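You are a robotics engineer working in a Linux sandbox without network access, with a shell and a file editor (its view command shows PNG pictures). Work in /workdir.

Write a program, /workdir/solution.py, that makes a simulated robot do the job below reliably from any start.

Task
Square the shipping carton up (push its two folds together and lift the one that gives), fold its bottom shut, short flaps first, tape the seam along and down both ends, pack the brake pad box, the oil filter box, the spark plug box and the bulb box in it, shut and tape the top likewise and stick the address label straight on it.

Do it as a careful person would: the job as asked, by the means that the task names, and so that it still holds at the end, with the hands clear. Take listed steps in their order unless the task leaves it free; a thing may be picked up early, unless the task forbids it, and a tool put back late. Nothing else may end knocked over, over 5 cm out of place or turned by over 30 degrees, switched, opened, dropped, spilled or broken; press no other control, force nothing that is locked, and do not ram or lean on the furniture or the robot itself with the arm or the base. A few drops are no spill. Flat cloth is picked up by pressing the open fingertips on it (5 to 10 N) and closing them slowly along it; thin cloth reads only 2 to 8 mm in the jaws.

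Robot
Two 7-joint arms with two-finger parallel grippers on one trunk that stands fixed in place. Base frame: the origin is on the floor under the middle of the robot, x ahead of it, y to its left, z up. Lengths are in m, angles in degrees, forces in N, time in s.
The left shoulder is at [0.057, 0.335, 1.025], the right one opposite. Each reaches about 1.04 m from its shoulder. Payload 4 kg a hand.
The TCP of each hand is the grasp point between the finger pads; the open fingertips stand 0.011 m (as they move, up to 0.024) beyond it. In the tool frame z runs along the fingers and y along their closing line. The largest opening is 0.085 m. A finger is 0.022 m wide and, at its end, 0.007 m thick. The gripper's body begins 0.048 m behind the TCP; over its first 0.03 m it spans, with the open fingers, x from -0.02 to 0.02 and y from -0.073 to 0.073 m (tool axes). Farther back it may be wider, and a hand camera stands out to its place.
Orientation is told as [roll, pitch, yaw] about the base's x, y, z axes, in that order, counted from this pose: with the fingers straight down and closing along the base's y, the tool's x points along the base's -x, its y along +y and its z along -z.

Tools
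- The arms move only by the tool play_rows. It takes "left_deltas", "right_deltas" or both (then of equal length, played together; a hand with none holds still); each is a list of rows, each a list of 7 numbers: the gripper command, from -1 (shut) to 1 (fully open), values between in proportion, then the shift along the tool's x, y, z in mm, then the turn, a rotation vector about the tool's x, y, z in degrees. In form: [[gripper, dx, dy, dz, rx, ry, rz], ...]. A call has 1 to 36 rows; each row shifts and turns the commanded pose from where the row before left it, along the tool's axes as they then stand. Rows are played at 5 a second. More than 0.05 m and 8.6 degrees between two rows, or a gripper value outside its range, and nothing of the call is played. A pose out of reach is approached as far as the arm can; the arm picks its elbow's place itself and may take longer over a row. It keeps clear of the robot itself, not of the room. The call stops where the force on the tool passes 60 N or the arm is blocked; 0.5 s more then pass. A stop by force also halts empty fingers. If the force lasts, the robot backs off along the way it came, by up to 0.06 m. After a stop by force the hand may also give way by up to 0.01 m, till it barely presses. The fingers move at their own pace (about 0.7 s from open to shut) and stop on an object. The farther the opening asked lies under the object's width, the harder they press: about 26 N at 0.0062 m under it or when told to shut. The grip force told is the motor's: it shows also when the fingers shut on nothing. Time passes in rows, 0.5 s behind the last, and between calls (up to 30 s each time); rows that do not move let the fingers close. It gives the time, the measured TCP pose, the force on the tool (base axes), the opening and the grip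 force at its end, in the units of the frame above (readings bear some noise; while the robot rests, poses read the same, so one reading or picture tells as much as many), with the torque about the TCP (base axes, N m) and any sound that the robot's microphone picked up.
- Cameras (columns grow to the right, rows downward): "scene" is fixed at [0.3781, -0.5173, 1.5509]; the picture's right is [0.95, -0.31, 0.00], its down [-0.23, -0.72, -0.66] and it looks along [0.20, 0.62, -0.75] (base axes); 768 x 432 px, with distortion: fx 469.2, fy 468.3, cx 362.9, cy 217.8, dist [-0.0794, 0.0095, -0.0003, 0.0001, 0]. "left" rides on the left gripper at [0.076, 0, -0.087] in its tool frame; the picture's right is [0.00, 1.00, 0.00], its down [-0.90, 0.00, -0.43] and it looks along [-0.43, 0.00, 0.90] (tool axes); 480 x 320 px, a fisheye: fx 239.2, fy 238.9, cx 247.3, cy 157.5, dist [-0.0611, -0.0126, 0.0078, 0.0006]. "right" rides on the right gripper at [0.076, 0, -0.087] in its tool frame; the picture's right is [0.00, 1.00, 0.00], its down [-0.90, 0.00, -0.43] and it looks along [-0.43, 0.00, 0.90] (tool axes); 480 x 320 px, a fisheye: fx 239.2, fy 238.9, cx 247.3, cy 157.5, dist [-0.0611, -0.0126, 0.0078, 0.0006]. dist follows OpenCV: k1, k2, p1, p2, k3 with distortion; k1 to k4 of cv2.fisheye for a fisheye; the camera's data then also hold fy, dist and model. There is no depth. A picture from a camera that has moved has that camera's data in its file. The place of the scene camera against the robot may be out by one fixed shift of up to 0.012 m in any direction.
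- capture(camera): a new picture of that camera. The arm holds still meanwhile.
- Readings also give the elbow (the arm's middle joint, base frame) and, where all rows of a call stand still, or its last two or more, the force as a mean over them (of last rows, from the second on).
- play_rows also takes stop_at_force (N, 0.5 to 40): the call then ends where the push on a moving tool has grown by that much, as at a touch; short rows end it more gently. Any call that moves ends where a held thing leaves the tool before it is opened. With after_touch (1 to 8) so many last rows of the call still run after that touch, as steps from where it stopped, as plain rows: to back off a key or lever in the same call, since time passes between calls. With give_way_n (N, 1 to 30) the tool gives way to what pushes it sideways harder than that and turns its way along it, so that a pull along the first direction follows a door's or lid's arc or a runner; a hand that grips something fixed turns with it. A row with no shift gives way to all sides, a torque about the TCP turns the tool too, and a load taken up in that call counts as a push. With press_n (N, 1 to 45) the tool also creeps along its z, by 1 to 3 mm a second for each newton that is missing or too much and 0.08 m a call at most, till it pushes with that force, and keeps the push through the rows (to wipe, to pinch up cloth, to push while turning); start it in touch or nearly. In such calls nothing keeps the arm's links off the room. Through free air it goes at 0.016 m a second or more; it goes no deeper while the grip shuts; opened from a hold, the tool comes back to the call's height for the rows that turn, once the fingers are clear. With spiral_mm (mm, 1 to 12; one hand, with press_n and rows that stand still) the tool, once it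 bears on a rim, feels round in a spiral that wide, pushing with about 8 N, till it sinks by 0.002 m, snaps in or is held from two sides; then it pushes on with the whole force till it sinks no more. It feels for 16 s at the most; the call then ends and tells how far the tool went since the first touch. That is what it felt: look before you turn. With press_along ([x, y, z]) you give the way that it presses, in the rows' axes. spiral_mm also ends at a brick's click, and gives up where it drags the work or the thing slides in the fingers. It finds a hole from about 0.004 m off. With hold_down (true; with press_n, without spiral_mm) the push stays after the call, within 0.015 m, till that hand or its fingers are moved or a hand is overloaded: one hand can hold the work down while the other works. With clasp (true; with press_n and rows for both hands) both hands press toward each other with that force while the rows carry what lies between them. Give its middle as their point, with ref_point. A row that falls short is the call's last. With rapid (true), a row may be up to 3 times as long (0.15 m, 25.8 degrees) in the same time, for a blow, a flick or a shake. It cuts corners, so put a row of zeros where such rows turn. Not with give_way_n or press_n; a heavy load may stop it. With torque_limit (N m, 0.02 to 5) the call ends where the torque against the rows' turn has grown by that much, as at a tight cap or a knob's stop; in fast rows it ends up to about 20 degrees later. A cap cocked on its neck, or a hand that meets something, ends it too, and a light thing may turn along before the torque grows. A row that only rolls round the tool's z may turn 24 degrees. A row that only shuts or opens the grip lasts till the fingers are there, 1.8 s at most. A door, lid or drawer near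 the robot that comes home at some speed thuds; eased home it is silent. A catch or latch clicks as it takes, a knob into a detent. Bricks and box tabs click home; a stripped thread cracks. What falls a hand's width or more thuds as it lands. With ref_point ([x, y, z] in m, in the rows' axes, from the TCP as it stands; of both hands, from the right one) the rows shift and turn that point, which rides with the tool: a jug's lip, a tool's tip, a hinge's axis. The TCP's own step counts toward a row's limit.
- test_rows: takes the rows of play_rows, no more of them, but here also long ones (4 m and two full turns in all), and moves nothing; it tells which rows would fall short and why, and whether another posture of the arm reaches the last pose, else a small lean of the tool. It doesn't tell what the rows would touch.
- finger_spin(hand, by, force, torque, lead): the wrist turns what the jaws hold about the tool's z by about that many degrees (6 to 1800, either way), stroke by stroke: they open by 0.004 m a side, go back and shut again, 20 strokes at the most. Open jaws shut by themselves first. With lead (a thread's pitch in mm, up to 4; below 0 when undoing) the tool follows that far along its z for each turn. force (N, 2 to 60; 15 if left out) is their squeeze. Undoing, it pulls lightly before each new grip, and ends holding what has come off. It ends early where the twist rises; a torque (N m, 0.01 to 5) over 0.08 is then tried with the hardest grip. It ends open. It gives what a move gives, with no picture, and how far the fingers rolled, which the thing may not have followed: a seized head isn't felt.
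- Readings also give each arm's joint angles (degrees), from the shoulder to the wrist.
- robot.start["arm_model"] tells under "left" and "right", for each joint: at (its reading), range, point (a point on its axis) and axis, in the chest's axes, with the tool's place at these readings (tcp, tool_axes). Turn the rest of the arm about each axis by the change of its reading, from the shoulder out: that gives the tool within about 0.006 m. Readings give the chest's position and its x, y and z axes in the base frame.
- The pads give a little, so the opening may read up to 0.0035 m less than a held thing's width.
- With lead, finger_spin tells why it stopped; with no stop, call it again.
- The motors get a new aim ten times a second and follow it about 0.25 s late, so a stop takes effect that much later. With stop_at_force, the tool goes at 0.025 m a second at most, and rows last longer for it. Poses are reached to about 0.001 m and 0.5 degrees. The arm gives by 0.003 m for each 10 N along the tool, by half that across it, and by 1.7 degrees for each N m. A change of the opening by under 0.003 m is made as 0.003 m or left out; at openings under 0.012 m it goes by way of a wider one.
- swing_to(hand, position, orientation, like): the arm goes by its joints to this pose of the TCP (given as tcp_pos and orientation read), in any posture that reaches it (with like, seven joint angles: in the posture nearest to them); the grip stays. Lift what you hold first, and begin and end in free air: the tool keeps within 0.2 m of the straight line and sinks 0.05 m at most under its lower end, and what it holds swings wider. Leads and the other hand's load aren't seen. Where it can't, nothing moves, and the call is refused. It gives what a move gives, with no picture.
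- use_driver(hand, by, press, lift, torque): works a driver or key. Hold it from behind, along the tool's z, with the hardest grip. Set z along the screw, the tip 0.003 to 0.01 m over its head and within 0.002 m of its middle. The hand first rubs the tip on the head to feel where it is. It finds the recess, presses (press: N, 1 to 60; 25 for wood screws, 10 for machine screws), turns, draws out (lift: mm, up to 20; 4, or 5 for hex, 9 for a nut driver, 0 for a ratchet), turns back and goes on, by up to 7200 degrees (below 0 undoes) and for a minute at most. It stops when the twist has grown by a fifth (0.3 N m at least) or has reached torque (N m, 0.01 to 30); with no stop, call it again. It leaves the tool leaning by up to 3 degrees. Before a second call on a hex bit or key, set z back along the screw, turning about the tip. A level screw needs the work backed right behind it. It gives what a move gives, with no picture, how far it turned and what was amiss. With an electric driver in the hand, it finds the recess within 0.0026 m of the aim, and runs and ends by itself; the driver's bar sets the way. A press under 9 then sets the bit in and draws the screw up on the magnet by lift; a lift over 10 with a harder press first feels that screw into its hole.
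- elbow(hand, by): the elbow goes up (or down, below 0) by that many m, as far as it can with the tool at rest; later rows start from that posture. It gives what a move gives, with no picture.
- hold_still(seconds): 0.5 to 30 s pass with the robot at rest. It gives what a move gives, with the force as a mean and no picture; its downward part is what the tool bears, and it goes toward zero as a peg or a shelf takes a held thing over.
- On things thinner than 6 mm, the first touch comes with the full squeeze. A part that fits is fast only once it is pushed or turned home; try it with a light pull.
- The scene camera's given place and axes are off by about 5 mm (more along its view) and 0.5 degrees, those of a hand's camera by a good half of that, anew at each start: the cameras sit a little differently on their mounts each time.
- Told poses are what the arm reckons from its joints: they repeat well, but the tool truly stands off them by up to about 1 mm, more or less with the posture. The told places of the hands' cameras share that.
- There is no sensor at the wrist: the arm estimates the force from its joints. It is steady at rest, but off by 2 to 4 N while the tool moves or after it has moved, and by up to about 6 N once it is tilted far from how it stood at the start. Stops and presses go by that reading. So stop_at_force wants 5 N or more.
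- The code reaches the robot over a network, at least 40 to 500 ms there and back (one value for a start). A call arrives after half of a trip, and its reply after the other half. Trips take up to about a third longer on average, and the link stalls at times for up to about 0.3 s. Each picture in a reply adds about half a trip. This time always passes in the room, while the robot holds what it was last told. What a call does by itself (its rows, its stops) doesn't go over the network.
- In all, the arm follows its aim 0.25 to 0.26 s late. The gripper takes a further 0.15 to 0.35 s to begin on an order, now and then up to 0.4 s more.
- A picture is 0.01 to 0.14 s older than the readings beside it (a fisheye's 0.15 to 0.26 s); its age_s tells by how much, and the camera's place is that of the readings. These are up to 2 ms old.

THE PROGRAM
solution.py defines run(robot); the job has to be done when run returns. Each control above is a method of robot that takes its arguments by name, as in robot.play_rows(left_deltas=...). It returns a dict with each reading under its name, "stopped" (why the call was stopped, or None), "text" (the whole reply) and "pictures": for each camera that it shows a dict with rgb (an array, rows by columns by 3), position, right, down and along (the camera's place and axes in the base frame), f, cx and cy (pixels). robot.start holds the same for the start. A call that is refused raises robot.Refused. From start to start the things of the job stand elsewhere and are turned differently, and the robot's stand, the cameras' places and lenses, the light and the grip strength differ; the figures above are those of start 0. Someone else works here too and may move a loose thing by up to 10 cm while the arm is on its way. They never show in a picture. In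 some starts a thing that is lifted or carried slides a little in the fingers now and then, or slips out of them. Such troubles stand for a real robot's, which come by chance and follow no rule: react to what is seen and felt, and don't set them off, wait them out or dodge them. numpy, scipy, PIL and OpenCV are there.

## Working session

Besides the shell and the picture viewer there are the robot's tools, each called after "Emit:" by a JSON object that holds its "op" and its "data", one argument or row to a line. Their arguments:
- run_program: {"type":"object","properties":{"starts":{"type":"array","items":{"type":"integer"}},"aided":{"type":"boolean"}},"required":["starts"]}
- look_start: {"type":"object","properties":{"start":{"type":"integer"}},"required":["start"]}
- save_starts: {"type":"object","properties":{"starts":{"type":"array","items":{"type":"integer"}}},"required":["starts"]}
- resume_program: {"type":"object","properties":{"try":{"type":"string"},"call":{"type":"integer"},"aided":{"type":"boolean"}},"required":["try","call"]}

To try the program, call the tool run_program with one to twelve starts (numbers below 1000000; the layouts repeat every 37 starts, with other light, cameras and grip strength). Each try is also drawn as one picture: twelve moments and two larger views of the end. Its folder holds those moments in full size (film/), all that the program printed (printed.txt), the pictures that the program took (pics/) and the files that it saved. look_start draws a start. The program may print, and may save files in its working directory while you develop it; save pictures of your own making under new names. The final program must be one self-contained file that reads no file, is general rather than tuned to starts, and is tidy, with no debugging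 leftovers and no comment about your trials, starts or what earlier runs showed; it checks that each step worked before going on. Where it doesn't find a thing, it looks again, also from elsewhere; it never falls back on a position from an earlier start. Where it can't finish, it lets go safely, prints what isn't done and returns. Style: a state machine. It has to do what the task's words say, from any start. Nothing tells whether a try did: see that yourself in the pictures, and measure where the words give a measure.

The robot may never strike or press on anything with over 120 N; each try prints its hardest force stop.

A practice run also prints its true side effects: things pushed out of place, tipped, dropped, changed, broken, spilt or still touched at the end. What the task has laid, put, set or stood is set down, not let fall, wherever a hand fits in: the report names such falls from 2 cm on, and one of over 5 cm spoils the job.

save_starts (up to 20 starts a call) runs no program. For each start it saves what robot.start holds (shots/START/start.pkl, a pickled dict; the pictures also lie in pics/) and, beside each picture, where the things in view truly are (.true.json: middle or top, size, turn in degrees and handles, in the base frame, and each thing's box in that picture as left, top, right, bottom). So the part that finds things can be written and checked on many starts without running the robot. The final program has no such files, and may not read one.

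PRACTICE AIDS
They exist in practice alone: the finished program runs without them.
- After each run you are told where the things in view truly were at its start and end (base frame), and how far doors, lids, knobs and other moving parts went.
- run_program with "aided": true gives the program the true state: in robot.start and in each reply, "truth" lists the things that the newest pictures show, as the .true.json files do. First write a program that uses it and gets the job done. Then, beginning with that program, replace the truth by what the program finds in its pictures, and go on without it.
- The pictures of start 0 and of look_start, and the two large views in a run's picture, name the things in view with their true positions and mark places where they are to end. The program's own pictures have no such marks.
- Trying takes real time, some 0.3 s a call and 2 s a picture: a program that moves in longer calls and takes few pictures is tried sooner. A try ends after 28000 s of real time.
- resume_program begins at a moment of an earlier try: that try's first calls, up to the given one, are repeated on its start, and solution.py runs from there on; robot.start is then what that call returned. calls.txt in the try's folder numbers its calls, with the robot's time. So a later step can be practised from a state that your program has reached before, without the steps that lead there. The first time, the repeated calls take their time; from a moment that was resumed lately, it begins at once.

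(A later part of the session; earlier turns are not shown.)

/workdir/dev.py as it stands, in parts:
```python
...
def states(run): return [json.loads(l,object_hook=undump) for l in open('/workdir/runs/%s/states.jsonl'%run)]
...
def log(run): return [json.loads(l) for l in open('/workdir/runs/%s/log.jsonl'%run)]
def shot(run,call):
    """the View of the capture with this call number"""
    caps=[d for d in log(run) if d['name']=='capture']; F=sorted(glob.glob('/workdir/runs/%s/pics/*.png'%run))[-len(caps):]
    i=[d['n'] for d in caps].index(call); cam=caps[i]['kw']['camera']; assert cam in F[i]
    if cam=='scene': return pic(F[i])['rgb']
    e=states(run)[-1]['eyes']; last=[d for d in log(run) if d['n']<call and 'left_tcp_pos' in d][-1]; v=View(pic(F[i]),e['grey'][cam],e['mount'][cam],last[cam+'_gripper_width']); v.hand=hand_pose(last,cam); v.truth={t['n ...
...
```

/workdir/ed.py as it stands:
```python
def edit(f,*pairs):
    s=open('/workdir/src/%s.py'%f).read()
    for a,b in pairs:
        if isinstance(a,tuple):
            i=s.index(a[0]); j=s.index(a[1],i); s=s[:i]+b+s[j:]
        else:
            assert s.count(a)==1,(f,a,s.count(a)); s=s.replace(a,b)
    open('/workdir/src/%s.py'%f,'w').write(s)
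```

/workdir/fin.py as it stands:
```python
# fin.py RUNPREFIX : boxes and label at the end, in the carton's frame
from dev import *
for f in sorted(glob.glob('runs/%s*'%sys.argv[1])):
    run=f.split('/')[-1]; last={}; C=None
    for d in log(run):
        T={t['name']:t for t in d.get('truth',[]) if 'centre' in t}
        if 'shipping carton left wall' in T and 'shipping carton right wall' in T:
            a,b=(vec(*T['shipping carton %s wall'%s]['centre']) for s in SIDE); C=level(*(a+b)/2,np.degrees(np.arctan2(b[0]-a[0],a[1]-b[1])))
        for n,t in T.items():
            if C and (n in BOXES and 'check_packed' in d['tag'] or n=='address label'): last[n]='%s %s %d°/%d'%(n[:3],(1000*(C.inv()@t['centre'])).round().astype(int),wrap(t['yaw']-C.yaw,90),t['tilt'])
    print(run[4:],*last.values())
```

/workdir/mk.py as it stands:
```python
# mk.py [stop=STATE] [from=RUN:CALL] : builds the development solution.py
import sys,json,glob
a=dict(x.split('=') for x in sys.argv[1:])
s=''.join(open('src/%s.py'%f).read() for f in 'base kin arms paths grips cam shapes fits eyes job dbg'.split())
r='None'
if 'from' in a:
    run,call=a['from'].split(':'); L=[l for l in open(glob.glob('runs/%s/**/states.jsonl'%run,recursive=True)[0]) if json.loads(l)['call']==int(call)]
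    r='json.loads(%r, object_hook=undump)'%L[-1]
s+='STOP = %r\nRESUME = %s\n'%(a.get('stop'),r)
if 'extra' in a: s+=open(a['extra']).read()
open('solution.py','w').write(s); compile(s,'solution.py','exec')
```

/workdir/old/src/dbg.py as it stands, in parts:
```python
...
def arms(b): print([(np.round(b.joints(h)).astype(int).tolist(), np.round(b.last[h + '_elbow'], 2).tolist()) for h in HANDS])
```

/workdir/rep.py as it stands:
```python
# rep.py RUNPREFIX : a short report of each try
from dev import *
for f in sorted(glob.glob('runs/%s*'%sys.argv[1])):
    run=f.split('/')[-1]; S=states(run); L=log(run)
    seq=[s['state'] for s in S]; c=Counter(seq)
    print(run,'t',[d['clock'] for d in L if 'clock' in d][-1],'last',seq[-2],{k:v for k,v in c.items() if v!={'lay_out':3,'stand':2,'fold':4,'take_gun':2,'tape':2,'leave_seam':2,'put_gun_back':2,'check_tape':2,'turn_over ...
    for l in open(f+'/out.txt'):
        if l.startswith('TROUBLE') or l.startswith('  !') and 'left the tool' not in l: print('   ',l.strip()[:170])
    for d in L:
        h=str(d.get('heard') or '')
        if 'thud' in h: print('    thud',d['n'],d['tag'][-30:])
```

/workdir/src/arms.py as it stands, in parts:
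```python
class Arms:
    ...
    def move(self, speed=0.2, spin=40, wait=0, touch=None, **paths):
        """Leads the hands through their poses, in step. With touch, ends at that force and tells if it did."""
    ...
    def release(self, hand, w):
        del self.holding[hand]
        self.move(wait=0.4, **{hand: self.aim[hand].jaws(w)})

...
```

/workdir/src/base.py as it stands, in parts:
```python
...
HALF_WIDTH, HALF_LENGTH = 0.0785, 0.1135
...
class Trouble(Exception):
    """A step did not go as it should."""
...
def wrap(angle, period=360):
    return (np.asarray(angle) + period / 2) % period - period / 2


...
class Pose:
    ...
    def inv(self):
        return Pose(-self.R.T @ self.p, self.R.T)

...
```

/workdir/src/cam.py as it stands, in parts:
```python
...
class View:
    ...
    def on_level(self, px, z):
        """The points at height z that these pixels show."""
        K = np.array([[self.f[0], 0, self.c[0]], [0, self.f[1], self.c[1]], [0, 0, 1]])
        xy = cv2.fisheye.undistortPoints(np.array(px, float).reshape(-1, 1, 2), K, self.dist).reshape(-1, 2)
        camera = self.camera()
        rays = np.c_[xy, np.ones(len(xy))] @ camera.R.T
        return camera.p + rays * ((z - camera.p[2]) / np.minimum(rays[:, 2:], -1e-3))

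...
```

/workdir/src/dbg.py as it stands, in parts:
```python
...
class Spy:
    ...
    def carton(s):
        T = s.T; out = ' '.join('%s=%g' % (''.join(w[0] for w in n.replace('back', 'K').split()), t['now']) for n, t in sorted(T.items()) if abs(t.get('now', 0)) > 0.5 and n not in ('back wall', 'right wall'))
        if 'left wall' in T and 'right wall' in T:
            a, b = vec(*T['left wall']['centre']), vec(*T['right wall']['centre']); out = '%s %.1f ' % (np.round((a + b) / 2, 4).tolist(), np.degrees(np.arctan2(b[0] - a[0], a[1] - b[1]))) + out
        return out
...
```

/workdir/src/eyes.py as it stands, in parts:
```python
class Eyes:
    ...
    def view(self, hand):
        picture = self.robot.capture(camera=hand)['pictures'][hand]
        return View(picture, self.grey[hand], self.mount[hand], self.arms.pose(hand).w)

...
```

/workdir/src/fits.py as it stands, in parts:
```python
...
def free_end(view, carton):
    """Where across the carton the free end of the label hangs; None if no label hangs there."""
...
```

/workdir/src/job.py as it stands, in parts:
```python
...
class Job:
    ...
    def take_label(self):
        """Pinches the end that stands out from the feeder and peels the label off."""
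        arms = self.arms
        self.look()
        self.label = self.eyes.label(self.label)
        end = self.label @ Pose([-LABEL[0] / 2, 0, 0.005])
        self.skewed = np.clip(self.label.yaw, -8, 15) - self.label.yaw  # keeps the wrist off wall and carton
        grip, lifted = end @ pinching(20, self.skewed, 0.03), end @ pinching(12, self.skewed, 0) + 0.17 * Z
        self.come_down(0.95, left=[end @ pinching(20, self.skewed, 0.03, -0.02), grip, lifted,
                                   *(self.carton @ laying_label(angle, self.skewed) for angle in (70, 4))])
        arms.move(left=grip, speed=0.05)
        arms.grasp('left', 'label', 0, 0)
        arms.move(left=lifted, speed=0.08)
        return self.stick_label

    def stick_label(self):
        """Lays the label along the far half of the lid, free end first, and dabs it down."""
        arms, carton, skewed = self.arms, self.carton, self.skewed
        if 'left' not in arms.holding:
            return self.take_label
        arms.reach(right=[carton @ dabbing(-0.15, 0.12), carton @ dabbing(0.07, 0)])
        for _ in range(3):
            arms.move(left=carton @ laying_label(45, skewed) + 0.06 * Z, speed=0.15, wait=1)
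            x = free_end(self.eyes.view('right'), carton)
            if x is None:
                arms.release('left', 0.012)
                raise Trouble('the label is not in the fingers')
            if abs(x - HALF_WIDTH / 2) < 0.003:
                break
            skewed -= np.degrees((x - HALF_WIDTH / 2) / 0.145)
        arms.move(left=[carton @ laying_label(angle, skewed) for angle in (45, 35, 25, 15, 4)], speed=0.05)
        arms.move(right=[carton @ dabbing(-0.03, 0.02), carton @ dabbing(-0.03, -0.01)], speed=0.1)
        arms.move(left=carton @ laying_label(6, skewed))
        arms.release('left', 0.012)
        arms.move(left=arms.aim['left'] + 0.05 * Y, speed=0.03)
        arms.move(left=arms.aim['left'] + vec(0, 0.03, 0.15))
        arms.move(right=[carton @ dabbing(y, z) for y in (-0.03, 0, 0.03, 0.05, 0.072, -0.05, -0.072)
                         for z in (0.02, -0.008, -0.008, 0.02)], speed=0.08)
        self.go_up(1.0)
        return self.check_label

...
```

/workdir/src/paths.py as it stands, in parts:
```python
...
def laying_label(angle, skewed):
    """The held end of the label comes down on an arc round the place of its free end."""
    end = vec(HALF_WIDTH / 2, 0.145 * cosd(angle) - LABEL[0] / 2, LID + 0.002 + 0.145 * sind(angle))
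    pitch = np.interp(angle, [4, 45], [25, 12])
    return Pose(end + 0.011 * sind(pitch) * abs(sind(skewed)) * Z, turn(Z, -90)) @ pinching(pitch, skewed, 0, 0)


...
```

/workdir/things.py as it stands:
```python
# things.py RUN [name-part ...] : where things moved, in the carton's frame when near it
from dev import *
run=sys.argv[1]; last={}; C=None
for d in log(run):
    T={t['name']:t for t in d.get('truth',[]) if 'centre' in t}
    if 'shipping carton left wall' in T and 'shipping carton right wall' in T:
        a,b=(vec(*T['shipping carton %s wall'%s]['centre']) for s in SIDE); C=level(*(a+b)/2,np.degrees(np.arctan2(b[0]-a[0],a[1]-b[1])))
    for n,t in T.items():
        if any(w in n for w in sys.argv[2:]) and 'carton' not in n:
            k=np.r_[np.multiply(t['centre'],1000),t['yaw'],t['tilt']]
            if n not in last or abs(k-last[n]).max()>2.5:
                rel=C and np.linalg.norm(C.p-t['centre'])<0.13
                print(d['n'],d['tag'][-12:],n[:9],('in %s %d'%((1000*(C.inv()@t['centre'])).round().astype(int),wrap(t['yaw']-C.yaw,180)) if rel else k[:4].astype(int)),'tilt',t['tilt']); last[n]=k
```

View /workdir/v/a.png

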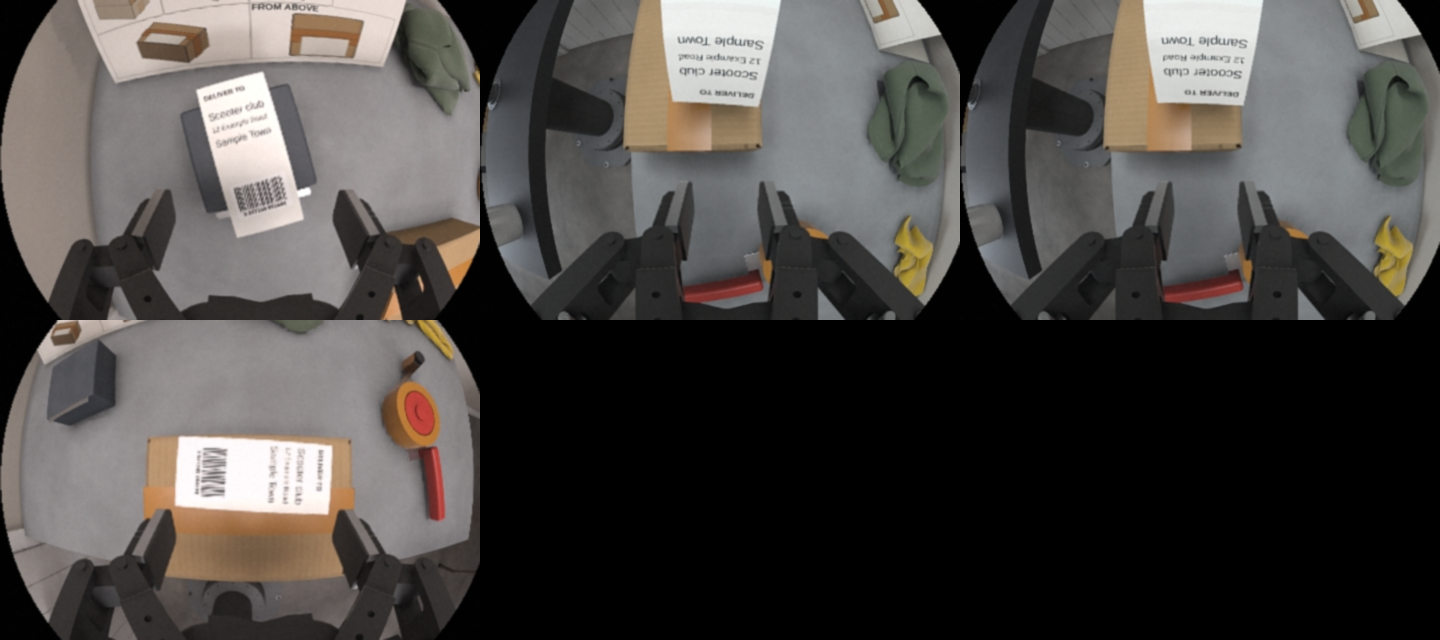

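```bash
cd /workdir && cat src/fits.py; cat > t8.py <<'E'
from dev import *
for f in sorted(glob.glob('runs/06[0-5]*/log.jsonl')):
    run=f.split('/')[1]
    S=[s for s in states(run) if s['state']=='stick_label']
    if not S: continue
    C=S[-1]['job']['carton']; o=[]
    for d in log(run):
        if d['name']=='capture' and 'stick_label' in d['tag']:
            v=shot(run,d['n']); o.append('%.1f'%(1000*(free_end(v,C)-HALF_WIDTH/2)))
    L=[l for l in open('runs/%s/out.txt'%run) if ' label [' in l][-1]; y=eval(L[L.index('['):L.index(']')+1])
    print(run,'skew %.1f'%S[-1]['job']['skewed'],o,'final %.1f'%wrap(y[3]-C.yaw-90,180), 'x %.1f'%(1000*(C.inv()@y[:3])[0]))
E
python3 t8.py
```

```text
def table_edge(views):
    """The x at which the dark floor gives way to the table."""
    xs = np.arange(0.33, 0.6, 0.002)
    spots = np.stack(np.meshgrid(xs, np.linspace(-0.35, 0.42, 60), TABLE, indexing='ij'), -1)[:, :, 0]
    grey = [np.where(view.clear & (view.saturation < 0.2), view.value, np.nan) for view in views]
    values = np.hstack([at_pixels(image, view.project(spots)) for image, view in zip(grey, views)])
    return xs[2 + np.argmax(np.nan_to_num(values[4:] - values[:-4]).sum(1))]


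def fit_flat(views, near):
    return locate([view.patch('brown', near.p, 0.2) for view in views], flat_shape, near, range(-30, 31, 15))


def fit_lying(views, near):
    patches = [view.patch('brown', near.p + 0.05 * Z, 0.18) for view in views]
    return locate(patches, lying_shape, near, (-15, 0, 15), [[2], [25], [50], [70], [90]], [10])


def fit_standing(views, near):
    """Also gives the angles of the upper flaps."""
    lower = 90 if near.p[2] < middle_height(90) else 0
    flaps = [(0, 0, 0, 0), (0, 45, 0, 45), (0, 90, 50, 90), (50, 90, 0, 90), (50, 90, 50, 90), (90, 90, 90, 90)]
    return locate([view.patch('brown', near.p, 0.16) for view in views], lambda *upper: carton_shape(upper, lower),
                  near, (-20, 0, 20), flaps, [6] * 4)


def fit_rolled(taped, views, near):
    """Also tells how far the open carton is rolled over. Once taped, it stands upright if no tape shows on top."""
    patches = [view.patch('brown', near.p, 0.18) for view in views]
    fits = []
    for roll in (90, 180):
        faces = carton_shape(lower=90 * taped) @ turn(Y, roll).T
        pose, _, match = locate(patches, lambda: faces, near.at_height(middle_height(roll)), (-20, 0, 20))
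        fits.append((pose, roll, match))
    pose, roll, match = max(fits, key=lambda fit: fit[2])
    far_halves = [taped_spots(view, -side, pose) for view, side in zip(views, SIDE.values())]  # free of glare
    if taped and roll == 180 and np.mean(far_halves) < 0.5:
        return pose.at_height(middle_height(0)), 0, match
    return pose, roll, match


def gun_patch(view, near):
    return view.patch('red', near @ vec(-0.17, 0.04, 0), 0.22)


def fit_gun(views, near):
    """Also tells whether the gun lies on its face."""
    patches = [gun_patch(view, near) for view in views]
    fits = []
    for on_face in (False, True):
        pose, _, match = locate(patches, lambda: gun_shape(on_face), near, range(0, 360, 12))
        fits.append((pose, on_face, match))
    return max(fits, key=lambda fit: fit[2])


def fit_gun_grip(view, hand):
    """The hand's pose on the gun, which may have drooped or slid between the pads, and how well it matches."""
    def grip(x):
        return GUN_GRIP.turned(Y, -x[3]) + vec(x[0], 0, x[2])

    def pixels(x):
        return [view.project(hand @ (grip(x) + x[1] * Y).inv() @ borders(gun_shape()))]

    red, chroma = view.coloured('red'), view.saturation * view.value
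    red &= chroma > 0.55 * np.median(np.r_[chroma[red], 0])
    patch = Patch(view, filled([blob for blob in blobs(grow(grow(red, -2), 2)) if len(blob) > 150], red.shape))
    guesses = [vec(x, 0, z, droop) for x in (-0.03, -0.015, 0) for z in (0, 0.012, 0.026) for droop in range(-15, 16, 3)]
    guess = max(guesses, key=lambda x: patch.overlap(pixels(x)[0]) - 5 * x[2])
    x = fit_outline([patch], pixels, guess, vec(0.02, 0.003, 0.001, 10), (20, 8, 3))[0]
    return grip(x), patch.overlap(pixels(x)[0])


def taped_spots(view, side, carton):
    """For spots on half of the seam and down one end: whether they are redder than the board beside them."""
    line = [(0, side * y, LID) for y in np.arange(0.005, 0.1, 0.015)]
    line += [(0, side * HALF_LENGTH, LID - z) for z in (0.012, 0.03, 0.047)]
    redness = np.log(cv2.blur(view.rgb[..., 0] / view.rgb[..., 2], (5, 5)))
    across = at_pixels(redness, view.project(carton @ (vec(*line)[:, None] + np.outer([-0.012, 0.012, -0.05, 0.05], X))))
    return across[:, :2].max(1) - across[:, 2:].max(1) > 0.2


def label_patch(view, near):
    return Patch(view, view.around(view.coloured('white') & view.within(near.p, 0.105), near.p, 0.08))


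def fit_label(views, near):
    for _ in range(2):
        near, _, match = locate([label_patch(view, near) for view in views], label_shape, near, range(-45, 46, 15))
    return near, (), match


def free_end(view, carton):
    """Where across the carton the free end of the label hangs; None if no label hangs there."""
    z = carton.p[2] + LID + 0.06
    white = grow(view.coloured('white') & view.clear, -1)
    if white.any():
        x, y, _ = (carton.inv() @ view.on_level(np.argwhere(white)[:, ::-1], z)).T
        over = (abs(x - HALF_WIDTH / 2) < 0.085) & (abs(y) < HALF_LENGTH)
        if over.sum() > 1500:
            end = over & (y < np.percentile(y[over], 2) + 0.025)
            return np.percentile(x[end], [2, 98]).mean()
    return None


def box_patch(view, name, near, glare=False):
    """A box's colour; with glare, also the pale spots that adjoin it."""
    mask = view.around(view.coloured(BOXES[name][0]), near.p, 0.2)
    if glare and mask.any():
        middle = view.on_level(np.argwhere(mask).mean(0)[::-1], near.p[2])[0]
        whole = mask | view.pale(view.within(middle, 0.045).sum())
        labels = cv2.connectedComponents(grow(whole, 1).astype(np.uint8))[1]
        mask = whole & np.isin(labels, labels[mask]) & view.within(middle, 0.075)
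    return Patch(view, hull(mask))


def fit_box(name, views, near):
    """Also gives the box's size as it lies, for it may have tipped onto its side."""
    (length, width, height), fits = BOXES[name][1], []
    for glare in (False, True):
        patches = [box_patch(view, name, near, glare) for view in views]
        for size, likelihood in (((length, width, height), 1), ((length, height, width), 0.93)):
            middle = near.at_height(TABLE + size[2] / 2)
            pose, _, match = locate(patches, lambda: cuboid(size), middle, range(0, 180, 15))
            fits.append((pose, size, match * likelihood))
    return max(fits, key=lambda fit: fit[2])


060_start14 skew 21.5 ['-0.1'] final -0.5 x 38.8
060_start16 skew 0.0 ['2.2'] final 0.5 x 43.1
060_start22 skew -0.6 ['-2.6'] final -2.9 x 37.0
060_start32 skew 9.9 ['0.1'] final 0.1 x 40.6
061_start6 skew 0.0 ['0.2'] final -0.6 x 40.3
061_start7 skew -7.9 ['1.7'] final 0.4 x 40.4
062_start11 skew -2.0 ['-2.7'] final -1.7 x 39.3
062_start12 skew 0.0 ['2.0'] final -0.7 x 41.1
062_start20 skew 0.0 ['1.8'] final -0.2 x 41.8
062_start30 skew 17.9 ['-0.7'] final -0.7 x 38.3
062_start33 skew -2.7 ['-0.3'] final -0.7 x 38.9
062_start35 skew 9.3 ['4.6', '0.4'] final -1.5 x 39.2
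063_start18 skew 0.0 ['2.0'] final -0.3 x 40.6
063_start21 skew 0.0 ['2.0'] final -0.7 x 40.6
063_start24 skew 1.6 ['-0.7'] final -0.2 x 38.6
063_start25 skew 16.9 ['0.1'] final 0.1 x 40.2
063_start26 skew 0.0 ['2.6'] final -0.7 x 39.3
063_start35 skew 9.3 ['4.4', '1.2'] final -1.4 x 38.9
063_start36 skew 2.4 ['2.0'] final 0.4 x 40.6
064_start1 skew 0.0 ['1.6'] final -0.0 x 41.7
064_start23 skew 0.0 ['3.0', '-0.5'] final -1.3 x 38.3
064_start27 skew 6.0 ['2.9'] final 0.9 x 42.3
064_start28 skew -0.2 ['3.0'] final -0.4 x 40.9
064_start29 skew 17.1 ['2.0'] final 0.2 x 40.0
064_start31 skew 0.0 ['0.2'] final -0.5 x 40.0
064_start32 skew 9.9 ['-0.6'] final -0.2 x 39.8
064_start34 skew 0.0 ['4.0', '3.0'] final -1.4 x 40.5
065_start17 skew -6.6 ['1.0'] final -0.0 x 39.5
065_start22 skew -0.7 ['-5.3', '-1.7'] final -2.7 x 38.6
065_start27 skew 5.9 ['2.8'] final -0.5 x 41.6
065_start33 skew -3.0 ['0.9'] final -0.6 x 39.5
```

```bash
cd /workdir && python3 - <<'E'
from ed import *
edit('job',(("            x = free_end(","        arms.move(left=[carton @ laying_label(angle, skewed) for angle in (45"),'''            aside = free_end(self.eyes.view('right'), carton)
            if aside is None:
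                arms.release('left', 0.012)
                raise Trouble('the label is not in the fingers')
            if abs(aside) < 0.002:
                break
            skewed -= np.degrees(aside / 0.145)
'''))
edit('fits',('"""Where across the carton the free end of the label hangs; None if no label hangs there."""','"""How far beside its place on the lid the free end of the label hangs; None if no label hangs there."""'),
("""(carton.inv() @ view.on_level(np.argwhere(white)[:, ::-1], z)).T
        over = (abs(x - HALF_WIDTH / 2) < 0.085)""","""(carton.inv() @ view.on_level(np.argwhere(white)[:, ::-1], z) - 0.041 * X).T
        over = (abs(x) < 0.085)"""))
E
python3 mk.py
```

```text
(no output)
```

Emit:
{"op": "run_program", "data": {
  "starts": [27,17,22,25],
  "aided": true
}}

```text
start 27: the program ran to its end; ended at 1183 s after 483 calls; force stops 0; side effects: none; picture: runs/066_start27/film.png
truly, at the start (base frame, m): shipping carton middle [0.615, 0.01, 0.742], turned -90.0 degrees; brake pad box middle [0.503, 0.173, 0.755], turned -166.0 degrees; shipping carton inside top [0.572, 0.01, 0.818], turned -90.0 degrees; oil filter box middle [0.507, 0.302, 0.764], turned -110.0 degrees; spark plug box middle [0.626, 0.233, 0.753], turned -80.0 degrees; bulb box middle [0.611, 0.362, 0.759], turned -93.0 degrees; address label middle [0.753, 0.24, 0.815], turned -104.0 degrees; shipping carton back bottom flap middle [0.528, -0.14, 0.751], turned to 0.0 degrees (shut 90.0, open 0.0); shipping carton front bottom flap middle [0.528, 0.01, 0.742], turned to 0.0 degrees (shut 90.0, open 0.0); shipping carton right bottom flap middle [0.532, -0.175, 0.744], turned to -0.0 degrees (shut 90.0, open 0.0); shipping carton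 left bottom flap middle [0.532, 0.045, 0.748], turned to 0.0 degrees (shut 90.0, open 0.0); shipping carton back wall middle [0.614, -0.14, 0.751], turned to 178.0 degrees (shut 90.0, open 0.0); shipping carton right wall middle [0.614, -0.175, 0.744], turned to 2.0 degrees (shut 90.0, open 0.0); shipping carton left wall middle [0.615, 0.045, 0.748], turned to 2.0 degrees (shut 90.0, open 0.0); label feeder middle [0.756, 0.239, 0.777], turned -104.0 degrees; shipping carton back top flap middle [0.701, -0.14, 0.751], turned to 0.0 degrees (shut 90.0, open 0.0)
truly, at the end (base frame, m): shipping carton middle [0.618, -0.127, 0.79], turned -91.0 degrees; address label middle [0.582, -0.129, 0.84], turned 179.0 degrees; red tape gun middle [0.656, -0.445, 0.769], turned -10.0 degrees; shipping carton left top flap middle [0.543, -0.052, 0.834], turned to 90.0 degrees (shut 90.0, open 0.0); shipping carton back top flap middle [0.502, -0.125, 0.838], turned to 90.2 degrees (shut 90.0, open 0.0); shipping carton right wall middle [0.539, -0.238, 0.79], turned to 89.8 degrees (shut 90.0, open 0.0); shipping carton right top flap middle [0.539, -0.199, 0.834], turned to 90.0 degrees (shut 90.0, open 0.0); shipping carton front top flap middle [0.58, -0.126, 0.838], turned to 90.3 degrees (shut 90.0, open 0.0); shipping carton back wall middle [0.464, -0.124, 0.79], turned to 90.2 degrees (shut 90.0, open 0.0); label feeder middle [0.742, 0.241, 0.777], turned -104.0 degrees; polishing cloth middle [0.973, -0.451, 0.757], its own corners [[0.946, -0.309, 0.741], [0.953, -0.431, 0.741], [0.91, -0.571, 0.741], [1.068, -0.551, 0.741]], 33% lying open
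truly, parts that move: shipping carton back bottom flap turns from 90 (shut) to 0 (open) degrees: 0 at the start, 0 to 90.3 on the way, 90 at the end; shipping carton front bottom flap turns from 90 (shut) to 0 (open) degrees: 0 at the start, 0 to 90.3 on the way, 90 at the end; shipping carton right bottom flap turns from 90 (shut) to 0 (open) degrees: -0 at the start, -0 to 92.2 on the way, 89.7 at the end; shipping carton left bottom flap turns from 90 (shut) to 0 (open) degrees: 0 at the start, 0 to 107.3 on the way, 89.7 at the end; shipping carton back wall turns from 90 (shut) to 0 (open) degrees: 178 at the start, 47.1 to 178 on the way, 90.2 at the end; shipping carton right wall turns from 90 (shut) to 0 (open) degrees: 2 at the start, 2 to 132.9 on the way, 89.8 at the end; shipping carton left wall turns from 90 (shut) to 0 (open) degrees: 2 at the start, 2 to 132.9 on the way, 89.8 at the end; shipping carton back top flap turns from 90 (shut) to 0 (open) degrees: 0 at the start, -1.5 to 90.3 on the way, 90.2 at the end
pack_box: the spark plug box slipped out of the fingers

start 17: the program ran to its end; ended at 1020 s after 438 calls; force stops 0; side effects: none; picture: runs/066_start17/film.png
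truly, at the start (base frame, m): brake pad box middle [0.486, 0.294, 0.755], turned -82.0 degrees; shipping carton inside top [0.544, 0.125, 0.818], turned -89.0 degrees; oil filter box middle [0.538, 0.4, 0.764], turned -90.0 degrees; spark plug box middle [0.618, 0.328, 0.753], turned -128.0 degrees; bulb box middle [0.618, 0.432, 0.759], turned -69.0 degrees; address label middle [0.765, 0.344, 0.815], turned -69.0 degrees; shipping carton back bottom flap middle [0.504, -0.026, 0.751], turned to 0.0 degrees (shut 90.0, open 0.0); shipping carton right bottom flap middle [0.508, -0.061, 0.744], turned to -0.0 degrees (shut 90.0, open 0.0); shipping carton front bottom flap middle [0.5, 0.124, 0.742], turned to 0.0 degrees (shut 90.0, open 0.0); label feeder middle [0.767, 0.345, 0.777], turned -69.0 degrees; shipping carton left bottom flap middle [0.503, 0.159, 0.748], turned to 0.0 degrees (shut 90.0, open 0.0); shipping carton back wall middle [0.59, -0.024, 0.751], turned to 178.0 degrees (shut 90.0, open 0.0); shipping carton right wall middle [0.591, -0.06, 0.744], turned to 2.0 degrees (shut 90.0, open 0.0); shipping carton left wall middle [0.586, 0.161, 0.748], turned to 2.0 degrees (shut 90.0, open 0.0)
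truly, at the end (base frame, m): shipping carton middle [0.618, 0.028, 0.79], turned -91.0 degrees; address label middle [0.58, 0.025, 0.84], turned 180.0 degrees; red tape gun middle [0.711, -0.257, 0.769], turned 14.0 degrees; shipping carton left top flap middle [0.542, 0.102, 0.834], turned to 90.0 degrees (shut 90.0, open 0.0); shipping carton back top flap middle [0.502, 0.028, 0.838], turned to 90.2 degrees (shut 90.0, open 0.0); shipping carton right wall middle [0.54, -0.084, 0.79], turned to 89.6 degrees (shut 90.0, open 0.0); shipping carton right top flap middle [0.54, -0.046, 0.834], turned to 90.0 degrees (shut 90.0, open 0.0); shipping carton front top flap middle [0.579, 0.028, 0.838], turned to 90.3 degrees (shut 90.0, open 0.0); shipping carton back wall middle [0.464, 0.029, 0.79], turned to 90.4 degrees (shut 90.0, open 0.0); polishing cloth middle [0.973, -0.351, 0.757], its own corners [[0.946, -0.209, 0.741], [0.953, -0.331, 0.741], [0.91, -0.471, 0.741], [1.068, -0.451, 0.741]], 33% lying open; label feeder middle [0.755, 0.34, 0.777], turned -69.0 degrees; green work shorts middle [0.951, -0.016, 0.77], its own corners (two of the hem, then the upper outer ends) [[0.902, -0.007, 0.741], [0.906, -0.118, 0.741], [1.024, -0.139, 0.744], [1.048, 0.002, 0.743]], the middle of its top edge [0.974, -0.096, 0.741], 19% lying open
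truly, parts that move: shipping carton back bottom flap turns from 90 (shut) to 0 (open) degrees: 0 at the start, 0 to 90.3 on the way, 90 at the end; shipping carton right bottom flap turns from 90 (shut) to 0 (open) degrees: -0 at the start, -0 to 92.3 on the way, 89.7 at the end; shipping carton front bottom flap turns from 90 (shut) to 0 (open) degrees: 0 at the start, 0 to 90.3 on the way, 90 at the end; shipping carton left bottom flap turns from 90 (shut) to 0 (open) degrees: 0 at the start, 0 to 105.1 on the way, 89.7 at the end; shipping carton back wall turns from 90 (shut) to 0 (open) degrees: 178 at the start, 47.1 to 178 on the way, 90.4 at the end; shipping carton right wall turns from 90 (shut) to 0 (open) degrees: 2 at the start, 2 to 132.9 on the way, 89.6 at the end; shipping carton left wall turns from 90 (shut) to 0 (open) degrees: 2 at the start, 2 to 132.9 on the way, 89.6 at the end; shipping carton right top flap turns from 90 (shut) to 0 (open) degrees: -0 at the start, -0 to 91.6 on the way, 90 at the end

start 22: the program ran to its end; ended at 951 s after 459 calls; force stops 0; side effects: none; picture: runs/066_start22/film.png
truly, at the start (base frame, m): shipping carton middle [0.566, 0.021, 0.742], turned -94.0 degrees; brake pad box middle [0.507, 0.211, 0.755], turned -8.0 degrees; shipping carton inside top [0.524, 0.024, 0.818], turned -94.0 degrees; oil filter box middle [0.498, 0.314, 0.764], turned -93.0 degrees; spark plug box middle [0.604, 0.234, 0.753], turned -99.0 degrees; bulb box middle [0.597, 0.336, 0.759], turned -71.0 degrees; address label middle [0.742, 0.235, 0.815], turned -74.0 degrees; shipping carton back wall middle [0.555, -0.129, 0.751], turned to 178.0 degrees (shut 90.0, open 0.0); shipping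 carton back bottom flap middle [0.469, -0.122, 0.751], turned to 0.0 degrees (shut 90.0, open 0.0); shipping carton right wall middle [0.552, -0.164, 0.744], turned to 2.0 degrees (shut 90.0, open 0.0); shipping carton right bottom flap middle [0.47, -0.157, 0.744], turned to -0.0 degrees (shut 90.0, open 0.0); shipping carton back top flap middle [0.641, -0.136, 0.751], turned to 0.0 degrees (shut 90.0, open 0.0); shipping carton right top flap middle [0.634, -0.17, 0.744], turned to -0.0 degrees (shut 90.0, open 0.0); shipping carton front bottom flap middle [0.48, 0.027, 0.742], turned to 0.0 degrees (shut 90.0, open 0.0); shipping carton left wall middle [0.569, 0.056, 0.748], turned to 2.0 degrees (shut 90.0, open 0.0); shipping carton left bottom flap middle [0.487, 0.062, 0.748], turned to 0.0 degrees (shut 90.0, open 0.0)
truly, at the end (base frame, m): shipping carton middle [0.619, -0.064, 0.79], turned -91.0 degrees; address label middle [0.581, -0.069, 0.84], turned 178.0 degrees; red tape gun middle [0.65, -0.354, 0.769], turned 12.0 degrees; shipping carton left top flap middle [0.543, 0.01, 0.834], turned to 90.0 degrees (shut 90.0, open 0.0); shipping carton right wall middle [0.54, -0.175, 0.79], turned to 89.7 degrees (shut 90.0, open 0.0); shipping carton back top flap middle [0.503, -0.063, 0.838], turned to 90.2 degrees (shut 90.0, open 0.0); shipping carton right top flap middle [0.541, -0.137, 0.834], turned to 90.0 degrees (shut 90.0, open 0.0); shipping carton left wall middle [0.543, 0.049, 0.79], turned to 89.7 degrees (shut 90.0, open 0.0); shipping carton front top flap middle [0.581, -0.063, 0.838], turned to 90.3 degrees (shut 90.0, open 0.0); shipping carton back wall middle [0.465, -0.063, 0.79], turned to 90.3 degrees (shut 90.0, open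 0.0); label feeder middle [0.734, 0.232, 0.777], turned -76.0 degrees
truly, parts that move: shipping carton back wall turns from 90 (shut) to 0 (open) degrees: 178 at the start, 47.1 to 178 on the way, 90.3 at the end; shipping carton back bottom flap turns from 90 (shut) to 0 (open) degrees: 0 at the start, 0 to 90.3 on the way, 90 at the end; shipping carton right wall turns from 90 (shut) to 0 (open) degrees: 2 at the start, 2 to 132.9 on the way, 89.7 at the end; shipping carton right bottom flap turns from 90 (shut) to 0 (open) degrees: -0 at the start, -0 to 92.9 on the way, 89.7 at the end; shipping carton back top flap turns from 90 (shut) to 0 (open) degrees: 0 at the start, -0.8 to 90.3 on the way, 90.2 at the end; shipping carton right top flap turns from 90 (shut) to 0 (open) degrees: -0 at the start, -0 to 91.4 on the way, 90 at the end; shipping carton front bottom flap turns from 90 (shut) to 0 (open) degrees: 0 at the start, 0 to 90.3 on the way, 90 at the end; shipping carton left wall turns from 90 (shut) to 0 (open) degrees: 2 at the start, 2 to 132.9 on the way, 89.7 at the end

start 25: the program ran to its end; ended at 825 s after 422 calls; force stops 0; side effects: none; picture: runs/066_start25/film.png
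truly, at the start (base frame, m): shipping carton middle [0.564, 0.03, 0.742], turned -100.0 degrees; brake pad box middle [0.499, 0.214, 0.755], turned -57.0 degrees; shipping carton inside top [0.523, 0.038, 0.818], turned -100.0 degrees; oil filter box middle [0.503, 0.337, 0.764], turned -108.0 degrees; spark plug box middle [0.619, 0.211, 0.753], turned -95.0 degrees; bulb box middle [0.591, 0.326, 0.759], turned -81.0 degrees; address label middle [0.754, 0.231, 0.815], turned -115.0 degrees; shipping carton back bottom flap middle [0.452, -0.101, 0.751], turned to 0.0 degrees (shut 90.0, open 0.0); shipping carton right bottom flap middle [0.45, -0.136, 0.744], turned to -0.0 degrees (shut 90.0, open 0.0); shipping carton back wall middle [0.537, -0.117, 0.751], turned to 178.0 degrees (shut 90.0, open 0.0); shipping carton front bottom flap middle [0.479, 0.046, 0.742], turned to 0.0 degrees (shut 90.0, open 0.0); shipping carton left bottom flap middle [0.49, 0.08, 0.748], turned to 0.0 degrees (shut 90.0, open 0.0); shipping carton right wall middle [0.531, -0.152, 0.744], turned to 2.0 degrees (shut 90.0, open 0.0); shipping carton left wall middle [0.571, 0.065, 0.748], turned to 2.0 degrees (shut 90.0, open 0.0); shipping carton back top flap middle [0.622, -0.133, 0.751], turned to 0.0 degrees (shut 90.0, open 0.0); shipping carton right top flap middle [0.612, -0.166, 0.744], turned to -0.0 degrees (shut 90.0, open 0.0)
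truly, at the end (base frame, m): shipping carton middle [0.62, -0.106, 0.79], turned -90.0 degrees; address label middle [0.584, -0.108, 0.84], turned 180.0 degrees; red tape gun middle [0.708, -0.441, 0.769], turned 26.0 degrees; shipping carton left top flap middle [0.544, -0.032, 0.834], turned to 90.0 degrees (shut 90.0, open 0.0); shipping carton back top flap middle [0.504, -0.106, 0.838], turned to 90.2 degrees (shut 90.0, open 0.0); shipping carton left wall middle [0.543, 0.006, 0.79], turned to 89.7 degrees (shut 90.0, open 0.0); shipping carton front top flap middle [0.582, -0.106, 0.838], turned to 90.3 degrees (shut 90.0, open 0.0); shipping carton back wall middle [0.466, -0.106, 0.79], turned to 90.3 degrees (shut 90.0, open 0.0); shipping carton right wall middle [0.543, -0.218, 0.79], turned to 89.7 degrees (shut 90.0, open 0.0); shipping carton right top flap middle [0.543, -0.18, 0.834], turned to 90.0 degrees (shut 90.0, open 0.0); polishing cloth middle [0.973, -0.451, 0.757], its own corners [[0.946, -0.309, 0.741], [0.953, -0.431, 0.741], [0.91, -0.571, 0.741], [1.068, -0.551, 0.741]], 33% lying open; label feeder middle [0.745, 0.234, 0.777], turned -116.0 degrees
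truly, parts that move: shipping carton back bottom flap turns from 90 (shut) to 0 (open) degrees: 0 at the start, 0 to 90.3 on the way, 90 at the end; shipping carton right bottom flap turns from 90 (shut) to 0 (open) degrees: -0 at the start, -0 to 94.7 on the way, 89.7 at the end; shipping carton back wall turns from 90 (shut) to 0 (open) degrees: 178 at the start, 47 to 178 on the way, 90.3 at the end; shipping carton front bottom flap turns from 90 (shut) to 0 (open) degrees: 0 at the start, 0 to 90.3 on the way, 90 at the end; shipping carton left bottom flap turns from 90 (shut) to 0 (open) degrees: 0 at the start, 0 to 104.6 on the way, 89.7 at the end; shipping carton right wall turns from 90 (shut) to 0 (open) degrees: 2 at the start, 2 to 133 on the way, 89.7 at the end; shipping carton left wall turns from 90 (shut) to 0 (open) degrees: 2 at the start, 2 to 133 on the way, 89.7 at the end; shipping carton back top flap turns from 90 (shut) to 0 (open) degrees: 0 at the start, -1.4 to 90.3 on the way, 90.2 at the end
```

```bash
cd /workdir && python3 rep.py 066; python3 fin.py 066; for r in 27 17 22 25; do grep "grip" runs/066_start$r/out.txt | sed 's/.*droop \([-0-9.]*\).*/\1/' | tr '\n' ' '; echo; done; python3 things.py 066_start27 spark; cat ends.py; python3 ends.py 066_start27 066_start17 066_start22 066_start25
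```

```text
066_start17 t 1018.7 last tidy_up {'lay_out': 2}
066_start22 t 950.9 last tidy_up {'take_box': 5}
066_start25 t 824.5 last tidy_up {}
066_start27 t 1182.2 last tidy_up {'take_box': 6, 'pack_box': 6, 'check_packed': 5}
    TROUBLE 307 the spark plug box slipped out of the fingers [('pack_box', 1512), ('move', 323), ('play', 345)]
    thud 307 :1617/state:1697/pack_box:1512
start17 add [39 -3 50] 0°/0 bra [ 28  56 -28] 0°/0 oil [-30 -14 -20] 0°/4 spa [-39  58 -30] -1°/0 bul [ 29 -64 -24] 0°/0
start22 add [40 -5 50] -1°/0 bra [ 29  56 -28] -1°/0 oil [-30 -17 -20] 0°/5 spa [-39  57 -30] 0°/0 bul [ 32 -69 -24] 0°/0
start25 add [41 -2 50] 0°/0 bra [ 27  57 -28] 0°/0 oil [-30 -12 -20] 2°/4 spa [-40  58 -30] 0°/0 bul [ 31 -64 -24] -1°/0
start27 add [41 -2 50] 0°/0 bra [ 27  57 -28] 0°/0 oil [-35 -15 -20] 0°/4 spa [-41  58 -30] 0°/0 bul [ 33 -66 -24] 0°/0
12.0 10.4 9.5 10.0 10.5 10.3 10.4 9.2 9.3 10.7 2.9 2.8 1.6 4.0 4.0 3.7 3.8 4.9 3.1 12.4 
2.0 2.3 0.8 2.6 2.9 2.8 2.4 3.8 2.2 10.0 2.2 0.6 1.1 2.7 2.9 2.5 2.6 4.9 4.2 10.5 
2.8 2.6 1.1 3.4 3.1 3.0 2.8 4.0 2.8 13.0 4.2 4.2 4.1 5.3 4.9 4.3 4.5 6.0 4.5 12.2 
0.4 0.8 0.5 0.3 1.0 1.2 1.4 2.3 1.1 1.0 0.4 -0.1 0.4 0.2 0.4 0.7 1.5 1.7 2.7 1.3 
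0  spark plu [626 233 753 -80] tilt 0
291 ree_box:1502 spark plu [592 227 753 -79] tilt 0
306 ake_box:1493 spark plu [545 220 968 -80] tilt 0
307 ack_box:1512 spark plu [535 181 753 -84] tilt 0
327 ake_box:1493 spark plu [535 189 968 -84] tilt 0
328 ack_box:1512 spark plu [505   4 965  89] tilt 0
329 ack_box:1513 spark plu in [-39  58 -26] 89 tilt 17
330 ack_box:1516 spark plu in [-41  58 -28] 89 tilt 7
331 ack_box:1517 spark plu in [-42  58 -30] 89 tilt 0
367 5/place:1237 spark plu in [-41  58 -30] 89 tilt 0
411 ay_tape:1263 spark plu in [-42  53 -30] 89 tilt 0
438 8/place:1237 spark plu in [-42  57 -31] -89 tilt 1
from dev import *
ims=[]
for run in sys.argv[1:]:
    for d in log(run):
        if d['name']=='capture' and re.search(r'check_tape:\d+/tape',d['tag']):
            im=rgb(run,d['n'])[20:260,90:400].copy(); cv2.putText(im,'%s %d %s'%(run[4:],d['n'],d['kw']['camera']),(5,15),0,0.5,(0,255,255)); ims.append(im)
tile(ims,4)
```

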